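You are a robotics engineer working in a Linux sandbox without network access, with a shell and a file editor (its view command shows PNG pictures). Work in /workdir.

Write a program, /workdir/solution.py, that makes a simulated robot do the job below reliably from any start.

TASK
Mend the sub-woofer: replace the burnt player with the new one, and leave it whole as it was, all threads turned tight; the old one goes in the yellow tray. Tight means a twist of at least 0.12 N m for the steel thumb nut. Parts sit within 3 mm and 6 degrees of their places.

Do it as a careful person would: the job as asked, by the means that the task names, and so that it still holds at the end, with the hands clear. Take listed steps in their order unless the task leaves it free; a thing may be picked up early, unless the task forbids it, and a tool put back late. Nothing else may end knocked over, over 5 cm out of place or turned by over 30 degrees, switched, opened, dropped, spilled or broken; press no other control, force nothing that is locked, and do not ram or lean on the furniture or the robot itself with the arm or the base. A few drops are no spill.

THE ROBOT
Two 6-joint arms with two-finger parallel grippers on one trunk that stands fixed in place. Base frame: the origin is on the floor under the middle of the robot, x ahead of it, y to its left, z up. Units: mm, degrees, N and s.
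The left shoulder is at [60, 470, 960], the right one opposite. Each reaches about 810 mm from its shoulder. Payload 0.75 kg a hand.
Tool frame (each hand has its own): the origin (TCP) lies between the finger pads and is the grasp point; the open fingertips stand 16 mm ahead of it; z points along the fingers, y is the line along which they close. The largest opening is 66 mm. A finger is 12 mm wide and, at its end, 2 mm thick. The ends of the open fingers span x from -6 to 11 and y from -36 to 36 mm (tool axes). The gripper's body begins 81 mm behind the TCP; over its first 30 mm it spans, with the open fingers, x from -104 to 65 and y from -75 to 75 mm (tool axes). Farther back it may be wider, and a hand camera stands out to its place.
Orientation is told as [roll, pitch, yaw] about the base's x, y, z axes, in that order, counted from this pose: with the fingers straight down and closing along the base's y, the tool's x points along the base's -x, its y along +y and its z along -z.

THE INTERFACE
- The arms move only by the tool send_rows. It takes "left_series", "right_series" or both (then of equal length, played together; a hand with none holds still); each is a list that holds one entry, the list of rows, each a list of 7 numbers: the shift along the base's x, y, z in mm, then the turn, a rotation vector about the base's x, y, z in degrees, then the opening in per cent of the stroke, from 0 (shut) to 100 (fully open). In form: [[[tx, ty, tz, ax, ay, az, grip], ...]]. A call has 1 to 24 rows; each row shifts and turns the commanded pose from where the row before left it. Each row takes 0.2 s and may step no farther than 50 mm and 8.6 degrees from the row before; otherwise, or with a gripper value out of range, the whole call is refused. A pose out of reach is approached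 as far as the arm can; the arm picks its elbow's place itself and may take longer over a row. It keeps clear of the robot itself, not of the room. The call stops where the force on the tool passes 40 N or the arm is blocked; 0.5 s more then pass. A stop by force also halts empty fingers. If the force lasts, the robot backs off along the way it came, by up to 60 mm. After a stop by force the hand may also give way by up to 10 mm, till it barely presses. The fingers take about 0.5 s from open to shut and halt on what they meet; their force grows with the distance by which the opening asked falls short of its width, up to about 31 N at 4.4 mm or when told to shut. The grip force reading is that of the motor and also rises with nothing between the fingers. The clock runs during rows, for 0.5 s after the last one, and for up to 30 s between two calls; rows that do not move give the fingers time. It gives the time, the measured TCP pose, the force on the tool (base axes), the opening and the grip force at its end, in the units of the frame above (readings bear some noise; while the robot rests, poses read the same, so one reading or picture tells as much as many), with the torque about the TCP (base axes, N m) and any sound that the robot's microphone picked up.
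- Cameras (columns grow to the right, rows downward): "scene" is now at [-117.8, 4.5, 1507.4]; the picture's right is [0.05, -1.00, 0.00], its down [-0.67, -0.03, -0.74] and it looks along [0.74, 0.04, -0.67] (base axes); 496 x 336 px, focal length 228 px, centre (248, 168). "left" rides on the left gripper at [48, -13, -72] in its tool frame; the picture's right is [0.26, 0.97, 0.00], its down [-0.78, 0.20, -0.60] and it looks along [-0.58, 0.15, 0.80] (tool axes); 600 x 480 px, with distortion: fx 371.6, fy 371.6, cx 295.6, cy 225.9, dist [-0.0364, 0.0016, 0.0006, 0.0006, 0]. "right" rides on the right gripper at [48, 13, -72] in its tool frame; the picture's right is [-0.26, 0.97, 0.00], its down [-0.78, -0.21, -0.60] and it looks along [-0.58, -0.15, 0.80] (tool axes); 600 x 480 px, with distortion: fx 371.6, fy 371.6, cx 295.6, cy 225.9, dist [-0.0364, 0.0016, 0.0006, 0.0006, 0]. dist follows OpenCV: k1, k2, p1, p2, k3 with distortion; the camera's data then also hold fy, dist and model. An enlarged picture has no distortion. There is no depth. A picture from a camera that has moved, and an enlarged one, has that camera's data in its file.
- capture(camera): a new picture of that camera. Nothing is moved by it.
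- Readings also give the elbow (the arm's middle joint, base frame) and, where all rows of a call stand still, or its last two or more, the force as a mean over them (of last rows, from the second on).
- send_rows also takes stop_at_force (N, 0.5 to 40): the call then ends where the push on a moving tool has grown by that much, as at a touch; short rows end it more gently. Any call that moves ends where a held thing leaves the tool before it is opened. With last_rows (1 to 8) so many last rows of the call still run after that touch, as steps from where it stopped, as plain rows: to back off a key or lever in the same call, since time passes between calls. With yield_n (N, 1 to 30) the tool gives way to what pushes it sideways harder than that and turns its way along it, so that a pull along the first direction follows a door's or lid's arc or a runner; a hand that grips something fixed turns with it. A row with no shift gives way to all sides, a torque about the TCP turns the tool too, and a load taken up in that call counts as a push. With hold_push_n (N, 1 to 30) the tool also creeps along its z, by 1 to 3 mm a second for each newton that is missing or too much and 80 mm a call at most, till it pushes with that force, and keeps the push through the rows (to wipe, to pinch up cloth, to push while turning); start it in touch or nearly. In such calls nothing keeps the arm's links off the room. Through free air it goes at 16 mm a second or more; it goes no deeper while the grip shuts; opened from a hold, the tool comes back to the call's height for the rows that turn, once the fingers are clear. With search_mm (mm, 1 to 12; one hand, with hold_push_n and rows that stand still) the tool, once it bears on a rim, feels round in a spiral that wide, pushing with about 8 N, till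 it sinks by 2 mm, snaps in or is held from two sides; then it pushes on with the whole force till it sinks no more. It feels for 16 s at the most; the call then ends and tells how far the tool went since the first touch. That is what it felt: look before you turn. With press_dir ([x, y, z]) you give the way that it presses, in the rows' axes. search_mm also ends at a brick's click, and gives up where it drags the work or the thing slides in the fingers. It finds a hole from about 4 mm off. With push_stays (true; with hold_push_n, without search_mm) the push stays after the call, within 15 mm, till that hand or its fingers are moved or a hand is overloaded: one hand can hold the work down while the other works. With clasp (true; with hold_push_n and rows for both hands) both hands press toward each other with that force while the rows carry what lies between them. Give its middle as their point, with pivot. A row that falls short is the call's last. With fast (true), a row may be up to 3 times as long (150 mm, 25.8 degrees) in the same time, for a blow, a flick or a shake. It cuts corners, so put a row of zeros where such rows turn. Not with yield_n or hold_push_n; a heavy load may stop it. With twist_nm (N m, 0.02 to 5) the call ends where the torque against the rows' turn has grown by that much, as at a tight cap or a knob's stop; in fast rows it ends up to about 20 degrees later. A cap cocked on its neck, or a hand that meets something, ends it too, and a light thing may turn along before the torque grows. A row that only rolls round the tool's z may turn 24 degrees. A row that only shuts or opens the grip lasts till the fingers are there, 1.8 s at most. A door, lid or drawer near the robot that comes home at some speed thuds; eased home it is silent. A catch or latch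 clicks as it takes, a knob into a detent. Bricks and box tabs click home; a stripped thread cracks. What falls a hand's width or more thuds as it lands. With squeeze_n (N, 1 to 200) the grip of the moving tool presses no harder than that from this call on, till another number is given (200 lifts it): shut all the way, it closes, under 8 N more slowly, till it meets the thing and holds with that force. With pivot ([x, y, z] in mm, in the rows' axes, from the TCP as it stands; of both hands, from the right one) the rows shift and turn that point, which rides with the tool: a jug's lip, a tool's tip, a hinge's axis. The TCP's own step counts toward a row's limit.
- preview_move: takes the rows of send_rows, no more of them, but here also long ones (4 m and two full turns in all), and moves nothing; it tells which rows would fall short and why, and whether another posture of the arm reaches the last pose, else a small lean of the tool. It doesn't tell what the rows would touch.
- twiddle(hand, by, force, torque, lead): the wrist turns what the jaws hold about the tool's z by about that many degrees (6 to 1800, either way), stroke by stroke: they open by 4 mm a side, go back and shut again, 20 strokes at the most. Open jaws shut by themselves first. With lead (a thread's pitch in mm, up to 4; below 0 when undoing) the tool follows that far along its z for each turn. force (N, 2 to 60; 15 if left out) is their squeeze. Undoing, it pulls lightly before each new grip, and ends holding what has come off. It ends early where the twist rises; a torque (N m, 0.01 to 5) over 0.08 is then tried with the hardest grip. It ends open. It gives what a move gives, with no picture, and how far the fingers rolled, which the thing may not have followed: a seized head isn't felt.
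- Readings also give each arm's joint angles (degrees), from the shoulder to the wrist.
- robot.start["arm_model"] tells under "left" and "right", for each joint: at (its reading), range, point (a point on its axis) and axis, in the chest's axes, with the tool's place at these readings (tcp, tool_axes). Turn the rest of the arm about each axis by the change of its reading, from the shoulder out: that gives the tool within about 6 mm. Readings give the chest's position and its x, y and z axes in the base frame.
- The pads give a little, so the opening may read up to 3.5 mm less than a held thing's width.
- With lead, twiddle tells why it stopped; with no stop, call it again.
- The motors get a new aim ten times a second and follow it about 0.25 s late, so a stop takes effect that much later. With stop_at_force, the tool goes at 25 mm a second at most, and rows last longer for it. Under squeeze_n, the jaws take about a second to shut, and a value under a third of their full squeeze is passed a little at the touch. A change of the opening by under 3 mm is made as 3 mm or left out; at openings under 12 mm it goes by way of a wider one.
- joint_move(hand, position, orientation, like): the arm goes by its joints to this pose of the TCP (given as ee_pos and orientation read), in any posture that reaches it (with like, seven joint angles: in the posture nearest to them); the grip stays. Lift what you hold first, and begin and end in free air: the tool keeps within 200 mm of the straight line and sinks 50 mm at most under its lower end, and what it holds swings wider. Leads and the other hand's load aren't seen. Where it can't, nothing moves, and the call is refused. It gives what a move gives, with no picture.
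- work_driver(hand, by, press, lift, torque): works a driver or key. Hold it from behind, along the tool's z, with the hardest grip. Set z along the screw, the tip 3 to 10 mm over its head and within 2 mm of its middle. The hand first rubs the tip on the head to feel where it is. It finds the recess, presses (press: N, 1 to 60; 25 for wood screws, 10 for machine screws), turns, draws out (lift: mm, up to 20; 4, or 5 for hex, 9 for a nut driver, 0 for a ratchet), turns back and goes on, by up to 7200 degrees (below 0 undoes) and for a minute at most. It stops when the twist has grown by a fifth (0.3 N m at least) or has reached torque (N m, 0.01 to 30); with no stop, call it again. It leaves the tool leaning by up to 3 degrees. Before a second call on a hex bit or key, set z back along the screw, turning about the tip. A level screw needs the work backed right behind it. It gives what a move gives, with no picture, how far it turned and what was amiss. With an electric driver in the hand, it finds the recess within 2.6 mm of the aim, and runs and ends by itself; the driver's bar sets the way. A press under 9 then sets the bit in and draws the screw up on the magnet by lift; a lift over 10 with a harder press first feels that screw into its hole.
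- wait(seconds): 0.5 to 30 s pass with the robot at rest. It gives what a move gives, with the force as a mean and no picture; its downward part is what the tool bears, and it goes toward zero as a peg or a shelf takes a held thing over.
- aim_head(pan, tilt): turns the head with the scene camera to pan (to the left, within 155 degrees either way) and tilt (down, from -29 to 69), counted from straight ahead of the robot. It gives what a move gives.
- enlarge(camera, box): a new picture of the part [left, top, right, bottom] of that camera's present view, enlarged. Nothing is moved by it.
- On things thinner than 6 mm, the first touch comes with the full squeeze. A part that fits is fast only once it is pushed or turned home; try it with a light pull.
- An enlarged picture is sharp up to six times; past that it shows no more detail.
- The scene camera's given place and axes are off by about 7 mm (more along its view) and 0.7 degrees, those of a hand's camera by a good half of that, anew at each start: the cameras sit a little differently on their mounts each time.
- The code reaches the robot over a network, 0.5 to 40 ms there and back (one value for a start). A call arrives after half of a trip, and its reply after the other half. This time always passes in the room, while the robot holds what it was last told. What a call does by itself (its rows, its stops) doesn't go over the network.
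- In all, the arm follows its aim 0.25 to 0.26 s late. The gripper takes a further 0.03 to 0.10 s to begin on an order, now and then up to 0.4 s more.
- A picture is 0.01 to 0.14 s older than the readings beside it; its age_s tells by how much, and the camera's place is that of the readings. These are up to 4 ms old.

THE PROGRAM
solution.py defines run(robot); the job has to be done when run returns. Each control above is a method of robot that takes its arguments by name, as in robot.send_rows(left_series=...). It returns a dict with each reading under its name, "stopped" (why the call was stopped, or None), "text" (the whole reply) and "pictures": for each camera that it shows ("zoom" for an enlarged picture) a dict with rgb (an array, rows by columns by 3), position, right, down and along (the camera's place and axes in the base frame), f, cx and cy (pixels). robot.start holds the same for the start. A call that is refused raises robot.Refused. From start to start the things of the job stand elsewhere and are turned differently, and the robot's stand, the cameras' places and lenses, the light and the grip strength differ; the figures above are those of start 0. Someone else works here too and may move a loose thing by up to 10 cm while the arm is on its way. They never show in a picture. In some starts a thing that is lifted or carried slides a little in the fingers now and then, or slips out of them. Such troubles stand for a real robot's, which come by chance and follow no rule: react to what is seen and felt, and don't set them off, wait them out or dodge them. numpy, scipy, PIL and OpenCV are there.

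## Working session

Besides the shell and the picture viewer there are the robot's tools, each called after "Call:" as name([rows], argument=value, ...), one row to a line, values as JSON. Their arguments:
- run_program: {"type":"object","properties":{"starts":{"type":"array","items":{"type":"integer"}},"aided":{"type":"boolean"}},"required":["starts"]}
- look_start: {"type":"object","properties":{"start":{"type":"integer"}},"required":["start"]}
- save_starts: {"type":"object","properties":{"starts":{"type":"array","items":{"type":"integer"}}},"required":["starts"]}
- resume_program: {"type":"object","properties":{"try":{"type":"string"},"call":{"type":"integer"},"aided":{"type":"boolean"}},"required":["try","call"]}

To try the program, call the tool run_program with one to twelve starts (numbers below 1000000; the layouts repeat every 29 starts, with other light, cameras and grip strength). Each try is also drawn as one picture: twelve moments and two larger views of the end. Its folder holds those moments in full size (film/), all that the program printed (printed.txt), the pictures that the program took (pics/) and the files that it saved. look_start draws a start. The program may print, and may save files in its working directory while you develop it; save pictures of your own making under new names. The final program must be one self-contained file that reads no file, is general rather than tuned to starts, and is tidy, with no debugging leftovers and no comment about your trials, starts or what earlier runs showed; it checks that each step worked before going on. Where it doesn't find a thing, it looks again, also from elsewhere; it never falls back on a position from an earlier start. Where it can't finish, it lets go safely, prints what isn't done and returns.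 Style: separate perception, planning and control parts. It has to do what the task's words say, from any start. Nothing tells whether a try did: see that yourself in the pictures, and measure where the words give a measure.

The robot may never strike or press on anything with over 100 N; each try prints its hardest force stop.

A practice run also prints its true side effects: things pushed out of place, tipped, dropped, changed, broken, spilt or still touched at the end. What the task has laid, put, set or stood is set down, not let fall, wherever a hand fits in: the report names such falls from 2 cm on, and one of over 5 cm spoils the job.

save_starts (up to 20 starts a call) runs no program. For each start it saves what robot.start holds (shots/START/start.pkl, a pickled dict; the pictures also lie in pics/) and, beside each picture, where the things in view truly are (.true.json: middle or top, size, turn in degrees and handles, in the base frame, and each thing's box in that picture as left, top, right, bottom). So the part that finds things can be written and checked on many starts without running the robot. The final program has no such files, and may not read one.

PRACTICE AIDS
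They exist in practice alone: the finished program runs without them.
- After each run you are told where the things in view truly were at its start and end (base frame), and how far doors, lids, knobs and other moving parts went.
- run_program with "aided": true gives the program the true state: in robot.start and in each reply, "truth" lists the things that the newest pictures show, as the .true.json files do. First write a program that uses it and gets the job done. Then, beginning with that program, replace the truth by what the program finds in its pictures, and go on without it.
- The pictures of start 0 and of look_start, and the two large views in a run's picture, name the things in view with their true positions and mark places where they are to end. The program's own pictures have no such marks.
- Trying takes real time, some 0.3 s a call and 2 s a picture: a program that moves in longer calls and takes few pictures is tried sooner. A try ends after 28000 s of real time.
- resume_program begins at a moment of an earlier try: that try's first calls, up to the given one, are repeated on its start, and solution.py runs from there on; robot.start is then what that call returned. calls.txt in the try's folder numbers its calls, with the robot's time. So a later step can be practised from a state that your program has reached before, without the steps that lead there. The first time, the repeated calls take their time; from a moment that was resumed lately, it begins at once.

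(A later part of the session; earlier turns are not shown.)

```bash
cd /workdir && cat src/g_plan.py
```

```text
# ======================================================================================
# Planning
# ======================================================================================

CRUISE = 180.  # the height over the table that fingers and loads keep on their way
LEAST_SLACK, EASY_SLACK = 16., 55.  # an arm that is nearly stretched moves in jerks and misreads forces
STAND_FRONT = 256.  # the x behind which a lowered gripper meets the robot's own stand
LEANS = np.arange(-50, 51, 10)
FIT_FORCE, CABINET_WEIGHT = 25., 17.  # N
NUT_RESTS = [(-70., 3.), (-20., 3.)]  # where the nuts and the clamp frame wait in the open cabinet
FRAME_RESTS = np.array([shift(*PORT, TUBE_TOP) @ spin(angle) for angle in (0, 180)])


class Relief:
    """A map of heights over the table, to tell where hands and parts have room."""

    def __init__(self, bench, but=None, booked=()):
        self.table = bench.table
        self.heights = bench.ground.copy()
        for shape, T in [(thing.shape, thing.pose) for thing in bench.resting(but)] + list(booked):
            for corners in shape.corners:
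                corners, patch = apply(T, corners), np.zeros_like(self.heights)
                cv2.fillConvexPoly(patch, cv2.convexHull(map_cells(corners)), corners[:, 2].max() - self.table)
                np.maximum(self.heights, patch, out=self.heights)
        self._grown = {0: self.heights}

    def top(self, points, margin=0):
        """The greatest height within the margin of each point."""
        if margin not in self._grown:
            self._grown[margin] = cv2.dilate(self.heights, disc(margin))
        cells = map_cells(points)
        return self._grown[margin][cells[..., 1], cells[..., 0]]

    def has_room(self, part, poses, margin, level=0.):
        outline = grid(*[np.linspace(-half, half, int(half / 5) + 2) for half in part.half], [0])
        if not part.period:
            outline, margin = np.zeros((1, 3)), margin + part.half[0]
        heights = self.top(spread_out(poses, outline), margin)
        return (np.abs(heights - level) < 1).all(-1)

    def clears(self, arm, tools, opening, margin):
        """Which of the tool poses leave fingers, gripper and forearm clear of everything."""
        fingers, body = hand_points(opening)
        wrist = arm.wrist(tools)[:, None]
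        forearm = wrist + unit(arm.shoulder - wrist) * np.arange(0, 241, 40)[:, None]
        free = np.ones(len(tools), bool)
        for points, around, above in ((spread_out(tools, fingers), margin / 5, -4),
                                      (spread_out(tools, body), margin, 6), (forearm, 35, 35)):
            free &= (points[..., 2] - self.table - self.top(points, around) > above).all(-1)
        return free


def hand_points(opening):
    """Points on the fingers, and on the rail, the cameras and the wrist behind them (tool frame)."""
    fingers = np.array([(x, side * (opening / 2 + y), TIP - h)
                        for h in (0, 6, 13, 21, 30, 42, 55, 70, 85) for side in (-1, 1)
                        for x, y in ((-2.6 - .36 * h, 0), (7.2 + .2 * h, 0), (7.2 + .2 * h, 2 + .44 * h))])
    return fingers, np.r_[grid((-32, 0, 32), np.linspace(-75, 75, 9), (-81, -105)),
                          grid((-16, 16), np.linspace(-1, 1, 7) * (opening / 2 + 42), [-68]),
                          grid((-104, -85, -66, -48, 48, 65), (-28, 0, 28), (-81, -105, -130)),
                          grid((-36, 36), (-36, 36), (-130, -160, -190, -225))]


def spread_out(poses, points):
    return np.einsum("nij,pj->npi", poses[:, :3, :3], points, optimize=True) + poses[:, None, :3, 3]


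def grasps(part, leans=(0,), slides=(0,), rocks=(0,)):
    """The tool's poses on a part, and how much of a makeshift each is. The tool may lean
    about the closing line, be slid along the part, and be rocked about the part's length."""
    choices, poses = grid(part.closings, leans, slides, rocks), []
    for closing, lean, slide, rock in choices:
        rise = 4 * np.cos(np.radians(lean)) + 5 * abs(np.sin(np.radians(lean)))
        poses.append(shift(*part.hold + (slide, 0, rise)) @ pose(turn((rock, 0, 0))) @ spin(closing)
                     @ pose(FINGERS_DOWN @ turn((0, lean, 0))) @ shift(-1.5, 0, 4 - TIP + np.radians(abs(rock)) * part.width / 2))
    return np.array(poses), np.abs(choices[:, 1:]) @ (1, 1, 2)


def within_reach(arm, tool, spare=8.):
    """The tool's pose, leaned about the fingertips as far as the arm needs to get there."""
    tip = shift(*apply(tool, TIP * UP))
    lean = tip @ pose(turn(.5 * np.cross(arm.outward(tip[:3, 3]), UP))) @ inv(tip)
    for _ in range(140):
        if arm.slack(tool) >= spare:
            break
        tool = lean @ tool
    return tool


def leaning(arm, place, roll, lean, aside=0.):
    """The turn of a tool at a place: rolled from facing outward, then leaned outward or aside from that."""
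    axis = turn(aside * UP) @ np.cross(arm.outward(place), UP)
    return turn(lean * axis) @ turn((arm.bearing(place) + roll) * UP) @ FINGERS_DOWN


def viewpoint(arm, mount, target, distance, roll=0., lean=0.):
    """A tool pose from which the hand's camera has the target in plain view."""
    sight = mount[:3, :3] @ unit((0, -.24, 1))
    for lean in np.arange(lean, 75, 2):
        R = leaning(arm, target, roll, lean)
        tool = pose(R, target - R @ (mount[:3, 3] + distance * sight))
        if arm.slack(tool) > 20:
            break
    return tool


def route(arm, start, goal, height):
    """Tool poses that lead up to the height, across, and down to the goal, a row apart."""
    def describe(tool):
        lean = turn(-arm.bearing(tool[:3, 3]) * UP) @ np.cross(-UP, tool[:3, 2])
        return np.r_[tool[:3, 3], unit(lean) * (180 - tilt(tool)), arm.roll(tool)]

    def build(state):
        return pose(turn(arm.bearing(state[:3]) * UP) @ turn(state[3:6]) @ turn(state[6] * UP) @ FINGERS_DOWN, state[:3])

    corners = np.array([describe(start)] * 2 + [describe(goal)] * 2)
    corners[1:3, 2] = np.maximum(corners[1:3, 2], height)
    poses = []
    for here, there, pace in zip(corners, corners[1:], (20, 44, 20)):
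        change = there - here
        swing = 10 * max(norm(gap(build(here + change * (share + .1)), build(here + change * share))[3:]) for share in (0, .45, .9))
        count = int(np.ceil(max(norm(change[:3]) / pace, swing / 8) - .01))
        poses += [within_reach(arm, build(here + change * (k + 1) / count)) for k in range(count)]
        poses += poses[-1:]
    return poses


class Leg:
    """One pick and place: which arm takes the part, as standing how, by which grasp, to where."""

    def __init__(self, side, stance, grasp, makeshift, target, last):
        self.side, self.stance, self.grasp, self.makeshift = side, stance, grasp, makeshift
        self.target, self.last = target, last


class Planner:
    def __init__(self, bench, arms):
        self.bench, self.arms = bench, arms
        self.sides = list(arms)
        self.worker = None  # the arm that takes the sub-woofer apart
        self.booked = {}  # the parking place of each part
        self.shunned = []  # tool poses at which a grasp has failed

    def costs(self, part, poses, choice, relief, spare=0.):
        """What it costs to hold a part at each pose, by arm and grasp; infinite where it can't be."""
        holds, makeshift = choice
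        tools = np.asarray(poses).reshape(-1, 1, 4, 4) @ holds
        raised = tools.copy()
        raised[..., 2, 3] = np.minimum(tools[..., 2, 3] + 100, relief.table + CRUISE + 2 * TIP)
        alike = [np.abs(tools - tool)[..., :3, :] < (.1, .1, .1, 8) for tool in self.shunned]
        failures = sum(same.all((-1, -2)) + .6 * same[..., 3].all(-1) for same in alike)
        costs = np.full((len(tools), len(self.arms), len(holds)), np.inf)
        for index, arm in enumerate(self.arms.values()):
            roll, slack = np.abs(arm.roll(tools)), arm.slack(shift(z=part.depth + 15) @ tools)
            near = np.linalg.norm((arm.wrist(tools) - arm.shoulder)[..., :2], axis=-1)
            fine = (slack > LEAST_SLACK + spare) & (roll < 135 - spare) & (near > 215 + spare)
            fine &= tools[..., 0, 3] - 80 * tools[..., 0, 2] > STAND_FRONT + spare
            fine &= np.abs(arm.bend(raised) - 65) < 45 - min(spare, 0) / 2
            if fine.any():
                fine[fine] = relief.clears(arm, tools[fine], part.gape, 10 + spare)
            price = makeshift + (roll / 30) ** 2 + np.maximum(EASY_SLACK - slack, 0) + 50 * failures
            costs[:, index] = np.where(fine, price, np.inf)
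        return costs

    def stances(self, part):
        """Turns of a part that don't matter, or that the closing fingers will give it, and their costs."""
        if part.seated:
            return [(np.eye(4), 0)]
        if not part.period:
            return [(spin(angle), 25 * bool(angle) + abs(angle) / 3) for angle in range(-90, 90, 15)]
        if not part.plumb:
            middle = shift(z=part.height * 2 / 3)
            return [(middle @ spin(swing) @ pose(turn((rock, 0, 0))) @ inv(middle), 8 * abs(rock) + 5 * abs(swing))
                    for rock, swing in grid((0, -8, 8, -16, 16, -24, 24), (0, -15, 15))]
        return [(np.eye(4), 0)]

    def booked_relief(self, part):
        return Relief(self.bench, part, [(other.shape, T) for other, T in self.booked.items() if other is not part])

    def free_spots(self, part, headings, margin, pitch=15):
        """The poses on the bare table where a part has room, also from the places booked for others.
        The clamp frame has its rest in the open cabinet as well."""
        relief = self.booked_relief(part)
        places = grid(np.arange(*MAP_X, pitch), np.arange(*MAP_Y, pitch), [self.bench.table])
        places = places[relief.top(places, margin) == 0]
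        poses = np.array([shift(*place) @ spin(angle) for place in places for angle in headings]).reshape(-1, 4, 4)
        poses = poses[relief.has_room(part, poses, margin)]
        if part is self.bench.frame and not self.bench.panel.seated:
            return np.r_[poses, self.bench.woofer.pose @ FRAME_RESTS]
        return poses

    def choice(self, part, relief):
        """The grasps worth weighing for a part; the last is the one by which a hand holds it, if one does."""
        choices = [grasps(part, LEANS)]
        if part.held:
            choices.append(([part.leg.grasp], [part.leg.makeshift]))
        elif part is self.bench.frame and not part.seated:
            more = grasps(part, LEANS, (0, -12, 12, -24, 24, -36, 36, -50, 50), (0, -8, 8, -16, 16))
            best = self.taking_costs(part, [part.pose], more, relief).min((0, 1)).argsort()[:12]
            choices.append([column[best] for column in more])
        return [np.concatenate(column) for column in zip(*choices)]

    def eased_costs(self, *question):
        return np.minimum(self.costs(*question), self.costs(*question, -6) + 60)

    def taking_costs(self, part, *question):
        """The loose clamp frame may lie among the parts on the deck; it is best taken where there is room to spare."""
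        costs = self.eased_costs(part, *question)
        if part is self.bench.frame and not part.seated:
            costs += 150 * np.isinf(self.costs(part, *question, 10))
        return costs

    def leg(self, part, goals, prices=0.):
        """The first leg of the cheapest way to one of the goals, if need be by way of the table."""
        relief, goals = Relief(self.bench, part), np.reshape(goals, (-1, 4, 4))
        holds, makeshift = choice = self.choice(part, relief)
        turns, turn_costs = map(np.array, zip(*self.stances(part)))
        take = self.taking_costs(part, part.pose @ turns, choice, relief) + turn_costs[:, None, None]
        direct = self.eased_costs(part, goals, choice, relief) + np.reshape(prices, (-1, 1, 1))
        if part.plumb:
            take[..., (makeshift > 0) & part.seated] = np.inf
            direct[..., (makeshift > 0) & any(norm(self.bench.off_seat(part, goal)[:3]) < 10 for goal in goals[:1])] = np.inf
        if part.held:
            take[:] = np.inf
            take[0, self.sides.index(part.leg.side), -1] = 0
        put, targets = direct, goals
        for bearable, margin, spare, pitch in ((120, 25, 8, 25), (500, 13, 0, 15)):
            if len(goals) and (take.min(0) + put.min(0)).min() > bearable:
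                spots = self.free_spots(part, range(0, 360, 20 if part.period else 45), margin, pitch)
                stop, targets = self.costs(part, spots, choice, relief, spare), np.r_[goals, spots]
                for _ in range(2):
                    put = np.r_[direct, stop + (stop + put.min(0)).min((1, 2), keepdims=True) + 80]
        total = take.min(0) + put.min(0, initial=np.inf)
        if not np.isfinite(total.min()):
            raise NoRoom(f"no way was found to move the {part.name}")
        arm, grasp = np.unravel_index(total.argmin(), total.shape)
        stance, target = take[:, arm, grasp].argmin(), put[:, arm, grasp].argmin()
        return Leg(self.sides[arm], turns[stance], holds[grasp], makeshift[grasp], targets[target], target < len(goals))

    def turning_places(self, part, target):
        """The wide face panel goes straight over the cabinet's edge, and is turned only above the table."""
        box = self.bench.woofer.pose
        near, far = sorted((inv(box) @ T for T in (part.pose, target)), key=lambda T: norm(T[:2, 3]))
        crosses = part is self.bench.panel and norm(near[:2, 3]) < 30 and abs(heading(far)) > 25
        return [box @ shift(*far[:2, 3], CRUISE)] if crosses else []

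    def deepened(self, arm, part, hold):
        """A grasp that goes past the underside of the thin clamp frame, as far as there is room."""
        if part is not self.bench.frame:
            return hold
        holds = np.array([hold @ shift(z=depth) for depth in (4.5, 2, 0)])
        free = Relief(self.bench, part).clears(arm, shift(z=-3) @ part.pose @ holds[:-1], part.gape, 4)
        return holds[np.argmax([*free, True])]

    def book(self, part, cramped=True):
        """Books a place on the table for a seated part, near its seat and well clear of other things."""
        relief = self.booked_relief(part)
        seat = self.bench.woofer.pose @ part.seat
        tools = shift(z=part.depth + 15) @ seat @ grasps(part)[0]
        usable = np.array([(arm.slack(tools) > LEAST_SLACK) & (abs(arm.roll(tools)) < 125) & (side == self.worker)
                           for side, arm in self.arms.items()])
        for margin, spare, pitch in ((26, 12, 15), (20, 8, 15), (13, 2, 10), (10, -2, 7.5))[:4 if cramped else 2]:
            spots = self.free_spots(part, heading(seat) + np.arange(-120, 121, 2 * pitch), margin, pitch)
            if part is self.bench.panel and margin >= 20:  # no leaning hand could fetch it if it were pushed away
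                spots = spots[self.arms[self.worker].slack(spots @ grasps(part)[0][0]) > 120]
            costs = np.where(usable, self.costs(part, spots, grasps(part), relief, spare), np.inf).min((1, 2))
            costs += [norm(gap(spot, seat)) / 5 + max(STAND_FRONT + 80 - apply(spot, part.hold)[0], 0) / 2 for spot in spots]
            if np.isfinite(costs).any():
                self.booked[part] = spots[costs.argmin()]
                return self.booked[part]
        raise NoRoom(f"there is no room on the table for the {part.name}")

    def slide_is_free(self, goals, margin):
        woofer, relief = self.bench.woofer, Relief(self.bench, self.bench.woofer)
        free = relief.has_room(woofer, goals, margin)
        for share in (.3, .6):
            free &= relief.has_room(woofer, share * goals + (1 - share) * woofer.pose, 0)
        return free

    def working_place(self, wanted):
        """The nearest place for the sub-woofer where the arm with more room reaches every part
        upright and with the slack wanted, and that leaves room for the face panel."""
        bench, box = self.bench, self.bench.woofer.pose
        if self.worker is None:
            spots = self.free_spots(bench.frame, (0, 90), 30) @ grasps(bench.frame)[0][0]
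            self.worker = max(self.arms, key=lambda side: np.sum(self.arms[side].slack(spots) > 30))
        tools = np.array([shift(z=part.depth + 15) @ part.seat @ grasps(part)[0][0]
                          for part in (bench.panel, bench.frame, *bench.knobs, *bench.nuts)])
        steps = sorted(grid(np.arange(-200, 201, 5), np.arange(-200, 201, 5)), key=norm)
        places = np.array([shift(*step) @ box for step in steps])
        slack = self.arms[self.worker].slack(places[:, None] @ tools).min(1)
        if slack[0] > max(wanted - 15, LEAST_SLACK + 4):
            places = places[:1]
        else:
            places = places[np.abs(slack - wanted) < 3]
            places = places[self.slide_is_free(places, 18)]
        for place in places[:25:8]:
            with bench.woofer.supposed_at(place), suppress(NoRoom):
                self.book(bench.panel, cramped=wanted < 2 * LEAST_SLACK)
                self.booked[bench.woofer] = place
                return place
        raise NoRoom("the sub-woofer can't be brought within reach")

    def slide(self, goal):
        """The arm and the grasp on the port's ring by which to slide the sub-woofer to the goal."""
        woofer, choice = self.bench.woofer, grasps(self.bench.woofer, LEANS)
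        costs = (self.costs(woofer, [woofer.pose], choice, Relief(self.bench))
                 + self.costs(woofer, [goal], choice, Relief(self.bench, woofer)))[0]
        if not np.isfinite(costs.min()):
            raise Mishap("the sub-woofer is out of reach")
        arm, grasp = np.unravel_index(costs.argmin(), costs.shape)
        return self.sides[arm], choice[0][grasp]

    def steadying(self, arm, part, puller):
        """The pose of shut fingers that best keeps the cabinet from tipping while another tool pulls at a part."""
        if part is self.bench.panel:
            spots = grid(CRADLE[0] + np.arange(-10, 23, 4), [CRADLE[1]], [PANEL_TOP + 1])
        else:
            spots = grid(np.arange(-90, 21, 10), (-60, -15, 0, 15), [PANEL_TOP])
        edges, distances = np.r_[np.eye(2), -np.eye(2)], np.tile(self.bench.panel.half, 2)
        tipping = FIT_FORCE * (distances + edges @ apply(part.seat, part.hold)[:2]) - CABINET_WEIGHT * distances
        tools, costs = [], []
        for spot in spots:
            place = apply(self.bench.woofer.pose, spot)
            for roll, lean, aside in grid((-45, 0, 45), (50, 56, 62), (-25, 25)):
                R = leaning(arm, place, roll - aside, lean, aside)
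                lowest = min(grid((-2.6, 7.2), (-2, 2), [TIP]), key=lambda corner: R[2] @ corner)
                tools.append(pose(R, place - R @ lowest))
                costs.append((tipping / (distances + edges @ spot[:2])).max() + lean / 10)
        tools, other = np.array(tools), cKDTree(apply(puller, np.concatenate(hand_points(part.width))))
        swept = np.concatenate([points - back * UP for points in hand_points(0) for back in (0, 40, 80)])
        room = other.query(spread_out(shift(z=10) @ tools, swept), distance_upper_bound=45)[0].min(1)
        fine = (room > 22) & (arm.slack(tools) > LEAST_SLACK) & (arm.bend(tools) > 20)
        fine &= Relief(self.bench).clears(arm, shift(z=2) @ tools, 0, 10)
        if not fine.any():
            raise Mishap("the other hand can't hold the sub-woofer down")
        costs += np.maximum(40 - room, 0) + 5 * np.maximum(25 - arm.slack(tools), 0)
        if part is self.bench.panel:  # it jumps up as it comes free, so no finger should lie flat over it
            costs += 100 * (np.abs(tools[:, 2, 1]) > .7)
        return tools[np.where(fine, costs, np.inf).argmin()]
```

```bash
cd /workdir && cat src/j_skills.py src/i_eyes.py | head -c 29500
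```

```text
# ======================================================================================
# Control: handling the parts
# ======================================================================================

STROKE_TURN = 44.  # what the fingers can turn a nut by without touching the player
TIGHT = .12  # N m


class Skills:
    def __init__(self, bench, hands, eyes, planner):
        self.bench, self.hands, self.eyes, self.planner = bench, hands, eyes, planner

    def call_hand(self, side):
        for hand in self.hands.values():
            if hand.side != side:
                hand.retire()
        return self.hands[side]

    # ---- picking and placing

    def grasp(self, hand, part, hold):
        """Shuts the fingers on a part, with the tool at `hold` in the part's frame."""
        over = max(part.height - part.hold[2], 8)
        hand.grip = 100 * part.gape / Hand.STROKE
        hand.travel(shift(z=over + 18) @ part.pose @ hold)
        self.eyes.confirm(hand, part)
        goal, across = part.pose @ self.planner.deepened(hand.arm, part, hold), 1.3 if part.period else .8
        if part.gape < part.width + 10:
            hand.settle(shift(z=over + 4) @ goal, across, 3)
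            across = 2.2
        hand.settle(goal, across, 1.2)
        hand.set_grip(part.clench)
        if not -2 < hand.opening - part.width < 4:
            hand.set_grip(part.gape)
            raise Lost(part)

    def size_up(self, hand, part, hold):
        """Measures how a part that is still standing sits in the shut fingers."""
        slid = apply(inv(hand.pose) @ part.pose, part.hold) - apply(inv(hold), part.hold)
        part.gripped = self.eyes.check_load(hand, part, shift(slid[0], 0, slid[2]) @ inv(hold), standing=True)

    def lift(self, hand, part, height):
        """Draws the grasped part straight up by a height, and takes it along."""
        if height > 0 and not hand.pull(height, 16, height + 3):
            raise Mishap(f"the {part.name} does not come off")
        if hand.opening < part.width - 4:
            raise Lost(part)
        part.place(hand.pose @ part.gripped, hand)
        hand.load = part
        hand.rise(15)

    def pick(self, hand, part, hold):
        stance = part.leg.stance
        self.planner.shunned.append(part.pose @ stance @ hold)
        self.grasp(hand, part, stance @ hold)
        part.local = part.local @ stance
        self.size_up(hand, part, hold)
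        self.lift(hand, part, part.depth + 1 if part.seated else 5)
        self.planner.shunned.pop()

    def unplug(self, hand, part, hold):
        """Pulls a push fit off. If the cabinet starts to come along, the other hand holds it down."""
        self.grasp(hand, part, hold)
        self.size_up(hand, part, hold)
        start = hand.pose
        if not hand.pull(6, 34):
            with self.held_down(hand, part):
                if not hand.pull(6, 36, 6):
                    raise Mishap(f"the {part.name} does not come off")
                hand.ease()
        self.lift(hand, part, part.depth + 1 + hand.miss(start)[2])

    @contextmanager
    def held_down(self, puller, part):
        helper = next(hand for hand in self.hands.values() if hand is not puller)
        spot = self.planner.steadying(helper.arm, part, puller.pose)
        near, far = shift(z=10) @ spot, shift(z=10) @ spot @ shift(z=-110)
        helper.grip = 0.
        helper.travel(far)
        try:
            helper.glide(near)
            helper.free_lag = gap(helper.aim, helper.read)
            if abs(helper.sink(spot)) > 5:
                raise Mishap("the sub-woofer's top was not felt")
            helper.bear_down(28)
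            yield
        finally:
            helper.lift_off(near)
            helper.glide(far)
            helper.restate_aim()
            helper.grip = 100.
            helper.retire()

    def offer(self, hand, base, target, depth=0., aside=(0, 0)):
        """Lowers the load onto a target that rides on `base`; gives how high over it the load stopped."""
        part = hand.load
        relative = inv(base.pose) @ target if base else None
        hand.travel(shift(z=depth + 22) @ target @ inv(part.local),
                    [T @ inv(part.local) for T in self.planner.turning_places(part, target)])
        part.local = self.eyes.check_load(hand, part, part.gripped)
        if base:
            if part is not self.bench.panel and base is not self.bench.tray:
                self.eyes.confirm(hand, base)
            target = base.pose @ relative
        goal = target @ inv(part.local) @ shift(*aside)
        hand.settle(shift(z=depth + 5) @ goal, .4 if depth and base is self.bench.woofer else 1.5, 2)
        return hand.sink(goal, steer_above=depth - 2)

    def mate(self, part, places, depth, play):
        """Lowers a part onto its mates till it is within `play` of one of its places; gives the hand."""
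        woofer = self.bench.woofer
        hand, target = self.bring(part, lambda: woofer.pose @ np.array(places), loosen=self.unplug)
        place = inv(woofer.pose) @ target
        for aside in ((0, 0), (0, 0), (1.5, 0), (-1.5, 0), (0, 1.2), (0, -1.2))[:4 if part.period else 6]:
            if self.offer(hand, woofer, woofer.pose @ place, depth, aside) < play:
                return hand
            hand.rise(depth + 5)
        self.put_aside(part)
        raise Mishap(f"the {part.name} does not go into its place")

    def push_home(self, hand, part, spot):
        """Presses on a spot of a part with the shut fingertips; tells whether it is home."""
        tools = part.pose @ grasps(part)[0]
        goal = pose(tools[np.abs(hand.arm.roll(tools)).argmin(), :3, :3], apply(part.pose, spot)) @ shift(-2, 0, -TIP)
        hand.grip = 0.
        hand.travel(shift(z=20) @ goal)
        hand.settle(shift(z=6) @ goal, 1.5, 2)
        hand.sink(goal)
        home = hand.press(33) or hand.miss(goal)[2] > -1
        hand.rise(25)
        return home

    def let_go(self, hand, part):
        hand.set_grip(part.gape)
        hand.rise(max(part.height - part.hold[2], 8) + 20)

    def release(self, hand, carrier):
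        part = hand.load
        hand.ease(0)
        part.place(level(part.pose), carrier)
        hand.load = None
        self.let_go(hand, part)
        if tilt(hand.pose) < 165:
            self.eyes.look_at(hand, apply(part.pose, part.height * UP), 160)

    def bring(self, part, goals, prices=0., loosen=None):
        """Gets a part into a hand that can put it at one of the goals(); gives the hand and that goal."""
        for _ in range(4):
            leg = self.planner.leg(part, goals(), prices)
            hand = self.call_hand(leg.side)
            if part.carrier is None:
                self.eyes.locate(hand, part)
                leg = self.planner.leg(part, goals(), prices)
                hand = self.call_hand(leg.side)
            if not part.held:
                part.leg = leg
                (loosen if part.seated and loosen else self.pick)(hand, part, leg.grasp)
                leg = self.planner.leg(part, goals(), prices)
            if leg.last:
                return hand, leg.target
            self.set_down(hand, None, leg.target)
        raise Mishap(f"the {part.name} could not be passed on")

    def set_down(self, hand, base, target):
        part = hand.load
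        if abs(self.offer(hand, base, target, base.height if base is self.bench.tray else 0)) > 7.5:
            raise Mishap(f"the place for the {part.name} is not free")
        self.release(hand, base if base is self.bench.woofer else None)
        self.eyes.confirm(hand, part)

    def put_aside(self, part):
        """Sets a held part down on the nearest free place of the table."""
        spots = self.planner.free_spots(part, range(0, 360, 20), 15, 20)
        hand, spot = self.bring(part, lambda: spots, [norm(gap(spot, part.pose)[:2]) / 10 for spot in spots])
        self.set_down(hand, None, spot)

    # ---- the sub-woofer as a whole

    def slide(self, goal):
        """Slides the closed sub-woofer over the table by the ring of its port."""
        woofer = self.bench.woofer
        side, hold = self.planner.slide(goal)
        hand = self.call_hand(side)
        self.grasp(hand, woofer, hold)
        hold = inv(woofer.pose) @ hand.pose
        try:
            hand.ease()
            hand.drag(goal @ hold)
            hand.ease()
        finally:
            self.eyes.calibration.move_box(hand.pose @ inv(hold))
        hand.set_grip(woofer.gape)
        hand.rise(35)
        self.eyes.inspect(hand)

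    # ---- threads

    @staticmethod
    def on_stud(nut, angle, hold):
        """The tool's pose on a nut that is turned by an angle. The fingertips stay low as the nut rises."""
        return shift(z=-1 - .6 * nut.proud) @ nut.pose @ spin(angle) @ hold

    def spin_nut(self, hand, nut, hold, turns):
        """Turns a nut on its stud, below zero downward; stops early where it gets tight."""
        angle = np.sign(turns) * STROKE_TURN
        for count in range(round(180 * turns / angle)):
            hand.stroke(angle, self.on_stud(nut, angle / 2, hold), 2)
            self.bench.seat(nut, np.clip(nut.proud + THREAD_PITCH * angle / 180, 0, THREAD_LENGTH))
            if hand.opening < nut.width - 4:
                self.grasp(hand, nut, spin(angle / 2) @ hold)
                hand.ease()
            if count % 3 == 2:
                self.eyes.sight(hand)
            if angle < 0 and hand.twist > TIGHT and hand.wind(0, TIGHT) > TIGHT:
                return self.bench.seat(nut)

    def unscrew(self, hand, nut, hold):
        """Turns a nut till it comes off its stud, and lifts it."""
        self.grasp(hand, nut, spin(STROKE_TURN / 2) @ hold)
        hand.ease()
        self.spin_nut(hand, nut, hold, max((THREAD_LENGTH - nut.proud) / THREAD_PITCH, .25))
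        for _ in range(10):
            start = hand.pose
            if hand.pull(3, 9):
                nut.local = shift(z=-hand.miss(start)[2]) @ nut.local @ spin(STROKE_TURN / 2)
                self.size_up(hand, nut, hold)
                return self.lift(hand, nut, nut.depth + 1)
            self.spin_nut(hand, nut, hold, .5)
        raise Mishap(f"the {nut.name} does not come off")

    def start_nut(self, nut):
        """Sets a nut on its stud and turns it till the thread holds; gives the hand and its grasp."""
        places = [shift(z=THREAD_LENGTH) @ nut.seat @ spin(angle - STROKE_TURN / 2) for angle in (0, 180)]
        hand = self.mate(nut, places, nut.depth - THREAD_LENGTH, 2.5)
        hand.load = None
        self.bench.seat(nut, THREAD_LENGTH)
        hold = min(grasps(nut)[0], key=lambda hold: norm(gap(nut.pose @ hold, hand.pose)))
        for _ in range(3):
            hand.ease()
            self.spin_nut(hand, nut, hold, -2)
            start = hand.pose
            if not hand.pull(3, 8):
                return hand, hold
            hand.sink(start)
            self.bench.seat(nut, THREAD_LENGTH)
        raise Mishap(f"the {nut.name} does not catch its thread")

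    def tighten(self, hand, nut, hold):
        """Turns a nut down in small steps till it has taken more than the twist asked for in several strokes,
        and gives the last twist. These strokes are shorter, as a tight nut draws the fingers toward the player."""
        firm, step, steps = 0, STROKE_TURN / 5, 5
        for count in range(40):
            hand.stroke(-steps * step, self.on_stud(nut, STROKE_TURN / 2 - steps * step, hold), shares=())
            twist, steps = 0., 4
            for _ in range(steps):
                twist = max(twist, hand.wind(step, 1.1 * TIGHT))
                if firm > 1 and twist > (1.7 if firm < 5 else 1.1) * TIGHT:
                    return twist
            firm += twist > 1.1 * TIGHT
            if count % 4 == 3:
                self.eyes.sight(hand)
        raise Mishap(f"the {nut.name} does not get tight")


# ======================================================================================
# Looking: taking pictures from the right places, and keeping the beliefs up to date
# ======================================================================================

TABLE_GUESS = 740.
FOUND, SURE = .42, .6  # the least scores at which a thing counts as seen, and as found where it wasn't expected


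class Eyes:
    def __init__(self, robot, bench, hands, calibration):
        self.robot, self.bench, self.hands, self.calibration = robot, bench, hands, calibration
        self.scene_fix = np.eye(4)  # brings the scene camera into line with the hands

    # ---- pictures

    def zoomed(self, camera, view, points):
        """An enlarged picture of these points (camera frame), if they are in the camera's view."""
        pixels, size = view.project(points), (view.width, view.height)
        low, high = np.clip(pixels.min(0), 0, size), np.clip(pixels.max(0), 0, size)
        if (high - low).min() < 20:
            return view
        return View(self.robot.enlarge(camera=camera, box=[int(value) for value in (*low, *high)])["pictures"]["zoom"])

    def scene(self, centre, reach):
        view = View(self.robot.capture(camera="scene")["pictures"]["scene"])
        corners = centre + grid((-1, 1), (-1, 1), (0, 1)) * np.r_[np.broadcast_to(reach, 2), 40]
        view = self.zoomed("scene", view, apply(inv(self.scene_fix @ view.read), corners))
        view.pose = self.scene_fix @ view.read
        return view

    def through(self, hand, of_load=False):
        view, mount = View(self.robot.capture(camera=hand.side)["pictures"][hand.side]), self.calibration.mount(hand.side)
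        view.pose = hand.pose @ mount
        view.screens.append((finger_shape(hand.opening, .7), inv(mount)))
        if hand.load and not of_load:
            view.screens.append((hand.load.shape, inv(mount) @ hand.load.local))
        return view

    def look_at(self, hand, target, distance, roll=0., lean=0.):
        tool = viewpoint(hand.arm, hand.told_mount, target, distance, roll, lean)
        while apply(tool, TIP * UP)[2] < self.bench.table + CRUISE + 10:
            distance += 10
            tool = viewpoint(hand.arm, hand.told_mount, target, distance, roll, lean)
        hand.grip = 100.
        hand.travel(tool)
        return self.through(hand)

    def views_around(self, centre):
        """Views for a search, nearest first, each with the middle and the radius of what it covers."""
        for hand in self.hands.values():
            hand.retire()
        centre = np.r_[centre[:2], self.bench.table]
        tiles = sorted(grid((330, 560), np.arange(-460, 461, 230), [centre[2]]), key=lambda tile: norm(tile - centre))
        for tile in [centre] + tiles:
            yield self.scene(tile, 170), tile, 135
        for tile in [centre] + tiles[:6]:
            for hand in sorted(self.hands.values(), key=lambda hand: norm(tile - hand.arm.shoulder)):
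                if 330 < norm(tile - hand.arm.shoulder) < 800 and not hand.load:
                    view = self.look_at(hand, tile, 340)
                    hand.retire()
                    yield view, tile, 150

    # ---- the sub-woofer

    def spot_woofer(self, view, centre, radius, rise):
        shape = self.bench.assembly()
        score, T = best_standing(view, shape, overhead_guesses(view, shape, centre, radius, range(0, 360, 4)), rise)
        return level(T) if score > FOUND - .07 else None

    def survey(self):
        """Finds the things of the job, gauges both arms against the sub-woofer and maps the table."""
        for hand in self.hands.values():
            hand.restate_aim()
            hand.retire()
        for pan in (0, 35, -35):
            self.robot.aim_head(pan=pan, tilt=52)
            middle = apply(spin(pan), (460, 0, TABLE_GUESS))
            wide = self.scene(middle, (280, 600))
            box = self.spot_woofer(wide, middle, 400, 3)
            if box is not None:
                box = self.spot_woofer(self.scene(apply(box, DECK * UP), 150), box[:3, 3], 40, 5)
            if box is not None:
                break
        else:
            raise Mishap("the sub-woofer was not found")
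        self.calibration.state[-4:] = *box[:3, 3], heading(box)
        for hand in sorted(self.hands.values(), key=lambda hand: norm(box[:3, 3] - hand.arm.shoulder)):
            self.gauge(hand)
        self.scene_fix = self.calibration.box() @ inv(box) @ self.scene_fix
        wide.pose = self.scene_fix @ wide.read
        middle[2] = self.bench.table
        for part in (self.bench.tray, self.bench.new):
            self.seek(part, part.pose[:3, 3] if self.spot(wide, part, middle, 400) else middle)
        self.bench.ground = ground_map(wide, self.bench.resting(), self.bench.table)

    def gauge(self, hand):
        """Learns where the camera sits from the fingers, then the arm's errors from several views."""
        stations = (280, 0, 0), (230, 55, 5), (230, -55, 5), (190, 0, 25), (170, 0, 0)
        best = 0.
        for station in stations:
            self.look_at(hand, apply(self.calibration.box(), PANEL_TOP * UP), *station)
            views, shapes = [], []
            for opening in (36, Hand.STROKE):
                hand.set_grip(opening)
                views.insert(0, View(self.robot.capture(camera=hand.side)["pictures"][hand.side]))
                shapes.insert(0, finger_shape(hand.opening))
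            score, seen = fit_fingers(views, shapes, inv(hand.told_mount))
            if score > best:
                best, self.calibration.mounts[hand.side] = score, inv(seen)
            if best > .6:
                break
        for station in stations:
            self.sight(hand, self.look_at(hand, apply(self.calibration.box(), PANEL_TOP * UP), *station), 0)
        hand.retire()

    def sight(self, hand, view=None, doubt=1.5):
        """Measures the sub-woofer from a hand's camera. It may have slid by `doubt` mm, or been moved."""
        whole, shape, calibration = view or self.through(hand), self.bench.assembly(), self.calibration
        view = whole.behind(part for part in self.bench.parts if part.carrier is self.bench.woofer and not part.seated)
        frame = inv(calibration.mount(hand.side))

        def best_fit(reach):
            expected = inv(view.pose) @ calibration.box()
            starts = [expected] + (swivel_guesses(view, shape, expected, reach) if reach else [])
            return max((refine(view, shape, expected, frame, (20, 20, 20, 6, 6, 6) if not doubt else (8, 8, 3, 1, 1, 4), start)
                        for start in starts), key=lambda fit: fit.merit)

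        fit = best_fit(0)
        if fit.merit < .62 or not doubt:
            fit = best_fit(70)
        if fit.merit < FOUND:
            box = self.spot_woofer(view, calibration.box()[:3, 3], 140, 2)
            if box is not None:
                calibration.move_box(box)
                fit = best_fit(20)
        if fit.merit < FOUND:
            raise Lost(self.bench.woofer)
        sighting = hand.side, hand.read, hand.joints, fit, frame
        calibration.doubt_box(doubt, doubt / 2)
        if calibration.surprise(*sighting) > 6:
            calibration.doubt_box(15, 6)
        calibration.learn(*sighting)
        whole.pose = hand.pose @ calibration.mount(hand.side)
        return whole

    def inspect(self, hand):
        """Measures the sub-woofer from where all of it is in view."""
        self.sight(hand, self.look_at(hand, apply(self.calibration.box(), PANEL_TOP * UP), 210))

    # ---- loose parts

    def accept(self, view, part, guesses, rise, lean=.7, least=FOUND):
        """Takes the best of the guesses for the part's place, if the picture bears it out.
        Less will do where it is just as believed, so that a part may be half hidden."""
        others = [other.pose[:3, 3] for other in self.bench.resting(part) if other.width == part.width]
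        guesses = [guess for guess in guesses if all(norm(guess[:3, 3] - other) > 14 for other in others)]
        score, T = best_standing(view, part.shape, guesses, rise, lean)
        unmoved = T is not None and part.pose is not None and norm(gap(T, part.pose)[:6 if part.period else 3]) < 4
        if score < least - .12 * unmoved:
            return False
        T = level(T) @ slope(T) if part in self.bench.flat else level(T)
        if part.pose is not None and part.period < 360:
            change = heading(T) - heading(part.pose)
            T = T @ spin((wrap(change, part.period) if part.period else 0) - change)
        aboard = T[2, 3] > self.bench.table + DECK - 10 and part is not self.bench.panel
        part.place(T, self.bench.woofer if aboard else None)
        return True

    def spot(self, view, part, centre, radius):
        """Looks for a part that stands within the radius of the centre and at its level, or that lies as before."""
        guesses = overhead_guesses(view, part.shape, centre, radius, np.arange(0, part.period or 1, 5))
        if part.pose is not None:
            guesses.append(level(pose(part.pose[:3, :3], np.r_[part.pose[:2, 3], centre[2]])))
        if part not in self.bench.flat:
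            return self.accept(view, part, guesses, .3)
        return self.accept(view, part, guesses + guesses_near(view, part.shape, part.pose), 1, 2, (FOUND + SURE) / 2)

    def search(self, view, part, centre, radius):
        """Looks for a part at every level over a place of the table, and for a flat one also askew."""
        if part not in self.bench.flat:
            return any(self.spot(view, part, centre + floor * UP, radius) for floor in self.bench.floors(part))
        centres = [centre + height * UP for height in (0, 28, 55, DECK + 2, DECK + 25)]
        return self.accept(view, part, askew_guesses(view, part.shape, centres, radius, np.arange(0, part.period, 5)), 10, 8, SURE)

    def confirm(self, hand, part):
        """Measures a thing from close by, where it is believed to be."""
        view = self.through(hand)
        if self.bench.woofer in (part, part.carrier):
            view = self.sight(hand, view).behind(player for player in (self.bench.old, self.bench.new) if player.seated)
        if not (part is self.bench.woofer or part.seated or self.accept(view, part, guesses_near(view, part.shape, part.pose), 2)):
            raise Lost(part)

    def locate(self, hand, part):
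        """Looks for a part from well above the place where it was last seen."""
        place = self.bench.footing(part)
        if not self.spot(self.look_at(hand, place + part.height * UP, 200 + part.half[0]), part, place, 120):
            raise Lost(part)

    def review(self, near):
        """Has the scene camera check the loose things that someone may have moved to or from a place."""
        for part in (self.bench.tray, self.bench.new):
            place = self.bench.footing(part)
            if part.carrier is None and norm(place - near) < 300 and not self.spot(self.scene(place, 170), part, place, 120):
                self.seek(part, place)

    def find_again(self, part):
        """Looks for a thing that has gone: first from over its last place, then everywhere."""
        bench, place = self.bench, part.pose[:3, 3]
        hand = min(self.hands.values(), key=lambda hand: norm(hand.pose[:3, 3] - place))
        if hand.load:
            return self.seek(part, place)
        if part is not bench.panel and norm(bench.off_seat(part)[:2]) < 30 and self.in_seat(hand, part):
            return
        centre = np.r_[place[:2], bench.table]
        views = (self.look_at(hand, centre + 50 * UP, 230 + part.half[0], *station) for station in ((0, 0), (60, 10), (-60, 10)))
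        if not any(self.search(view, part, centre, 120) for view in views):
            self.seek(part, place)
        off = bench.off_seat(part)
        if norm(off[:2]) < 12 and (not part.period or part is bench.panel and off[2] < 6):
            bench.seat(part, THREAD_LENGTH * (part in bench.nuts))

    def in_seat(self, hand, part):
        """Finds the sub-woofer anew, and tells whether the part is in its seat there."""
        bench, place = self.bench, part.pose
        try:
            view = self.sight(hand, self.look_at(hand, np.r_[place[:2, 3], bench.table + DECK], 190))
        except Lost:
            self.seek(bench.woofer, place[:3, 3])
            return True
        if part is bench.woofer:
            return True
        if not part.seated:
            bench.seat(part, THREAD_LENGTH * (part in bench.nuts))
        score, T = best_standing(view, part.shape, [part.pose])
        if score < FOUND - .1 or norm(gap(T, part.pose)[:3]) > 3:
            part.place(place)
        return part.seated

    def seek(self, part, near):
        """Searches the whole table for a thing."""
        for view, centre, radius in self.views_around(near):
            if part is self.bench.woofer:
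                box = self.spot_woofer(view, centre, radius + 100, 2)
                if box is not None:
                    return self.calibration.move_box(box)
            elif self.search(view, part, centre, radius):
                return
        raise Mishap(f"the {part.name} was not found")

    def check_load(self, hand, part, held, standing=False):
        """How a part sits between the fingers. One view tells little of its depth, but while the
        part is still standing its height is known, and later it can only have slid downward."""
        view, camera = self.through(hand, of_load=True), inv(self.calibration.mount(hand.side))
        pads = shift(1.5, 0, TIP - 4)
        if standing:
            spread, starts = (2.5, .6, .15, .4, .6, 1.5), grid((0, -3, 3), [0], [0], [0])
        elif part is self.bench.panel:
            spread, starts = (1, .3, 2, 2, 5, 4), grid([0], (0, 3), (0, -5, 5), (0, -3, 3, -6, 6))
        elif part.period:
            spread, starts = (2, .3, 2, 1, 5, 1.5), grid((0, -3, 3), (0, 3, 6), (0, -5, 5), [0])
        else:
            spread, starts = (.3, .2, 1, .2, .4, 1), grid([0], (0, 2.5, 5), [0], [0])
        starts = [camera @ pads @ motion((x, 0, z, 0, swing, roll)) @ inv(pads) @ held for x, z, swing, roll in starts]
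        fit = max((refine(view, part.shape, camera @ held, camera @ pads, spread, start) for start in starts),
                  key=lambda fit: fit.merit)
        return inv(camera) @ fit.T if fit.merit > .37 else held
```

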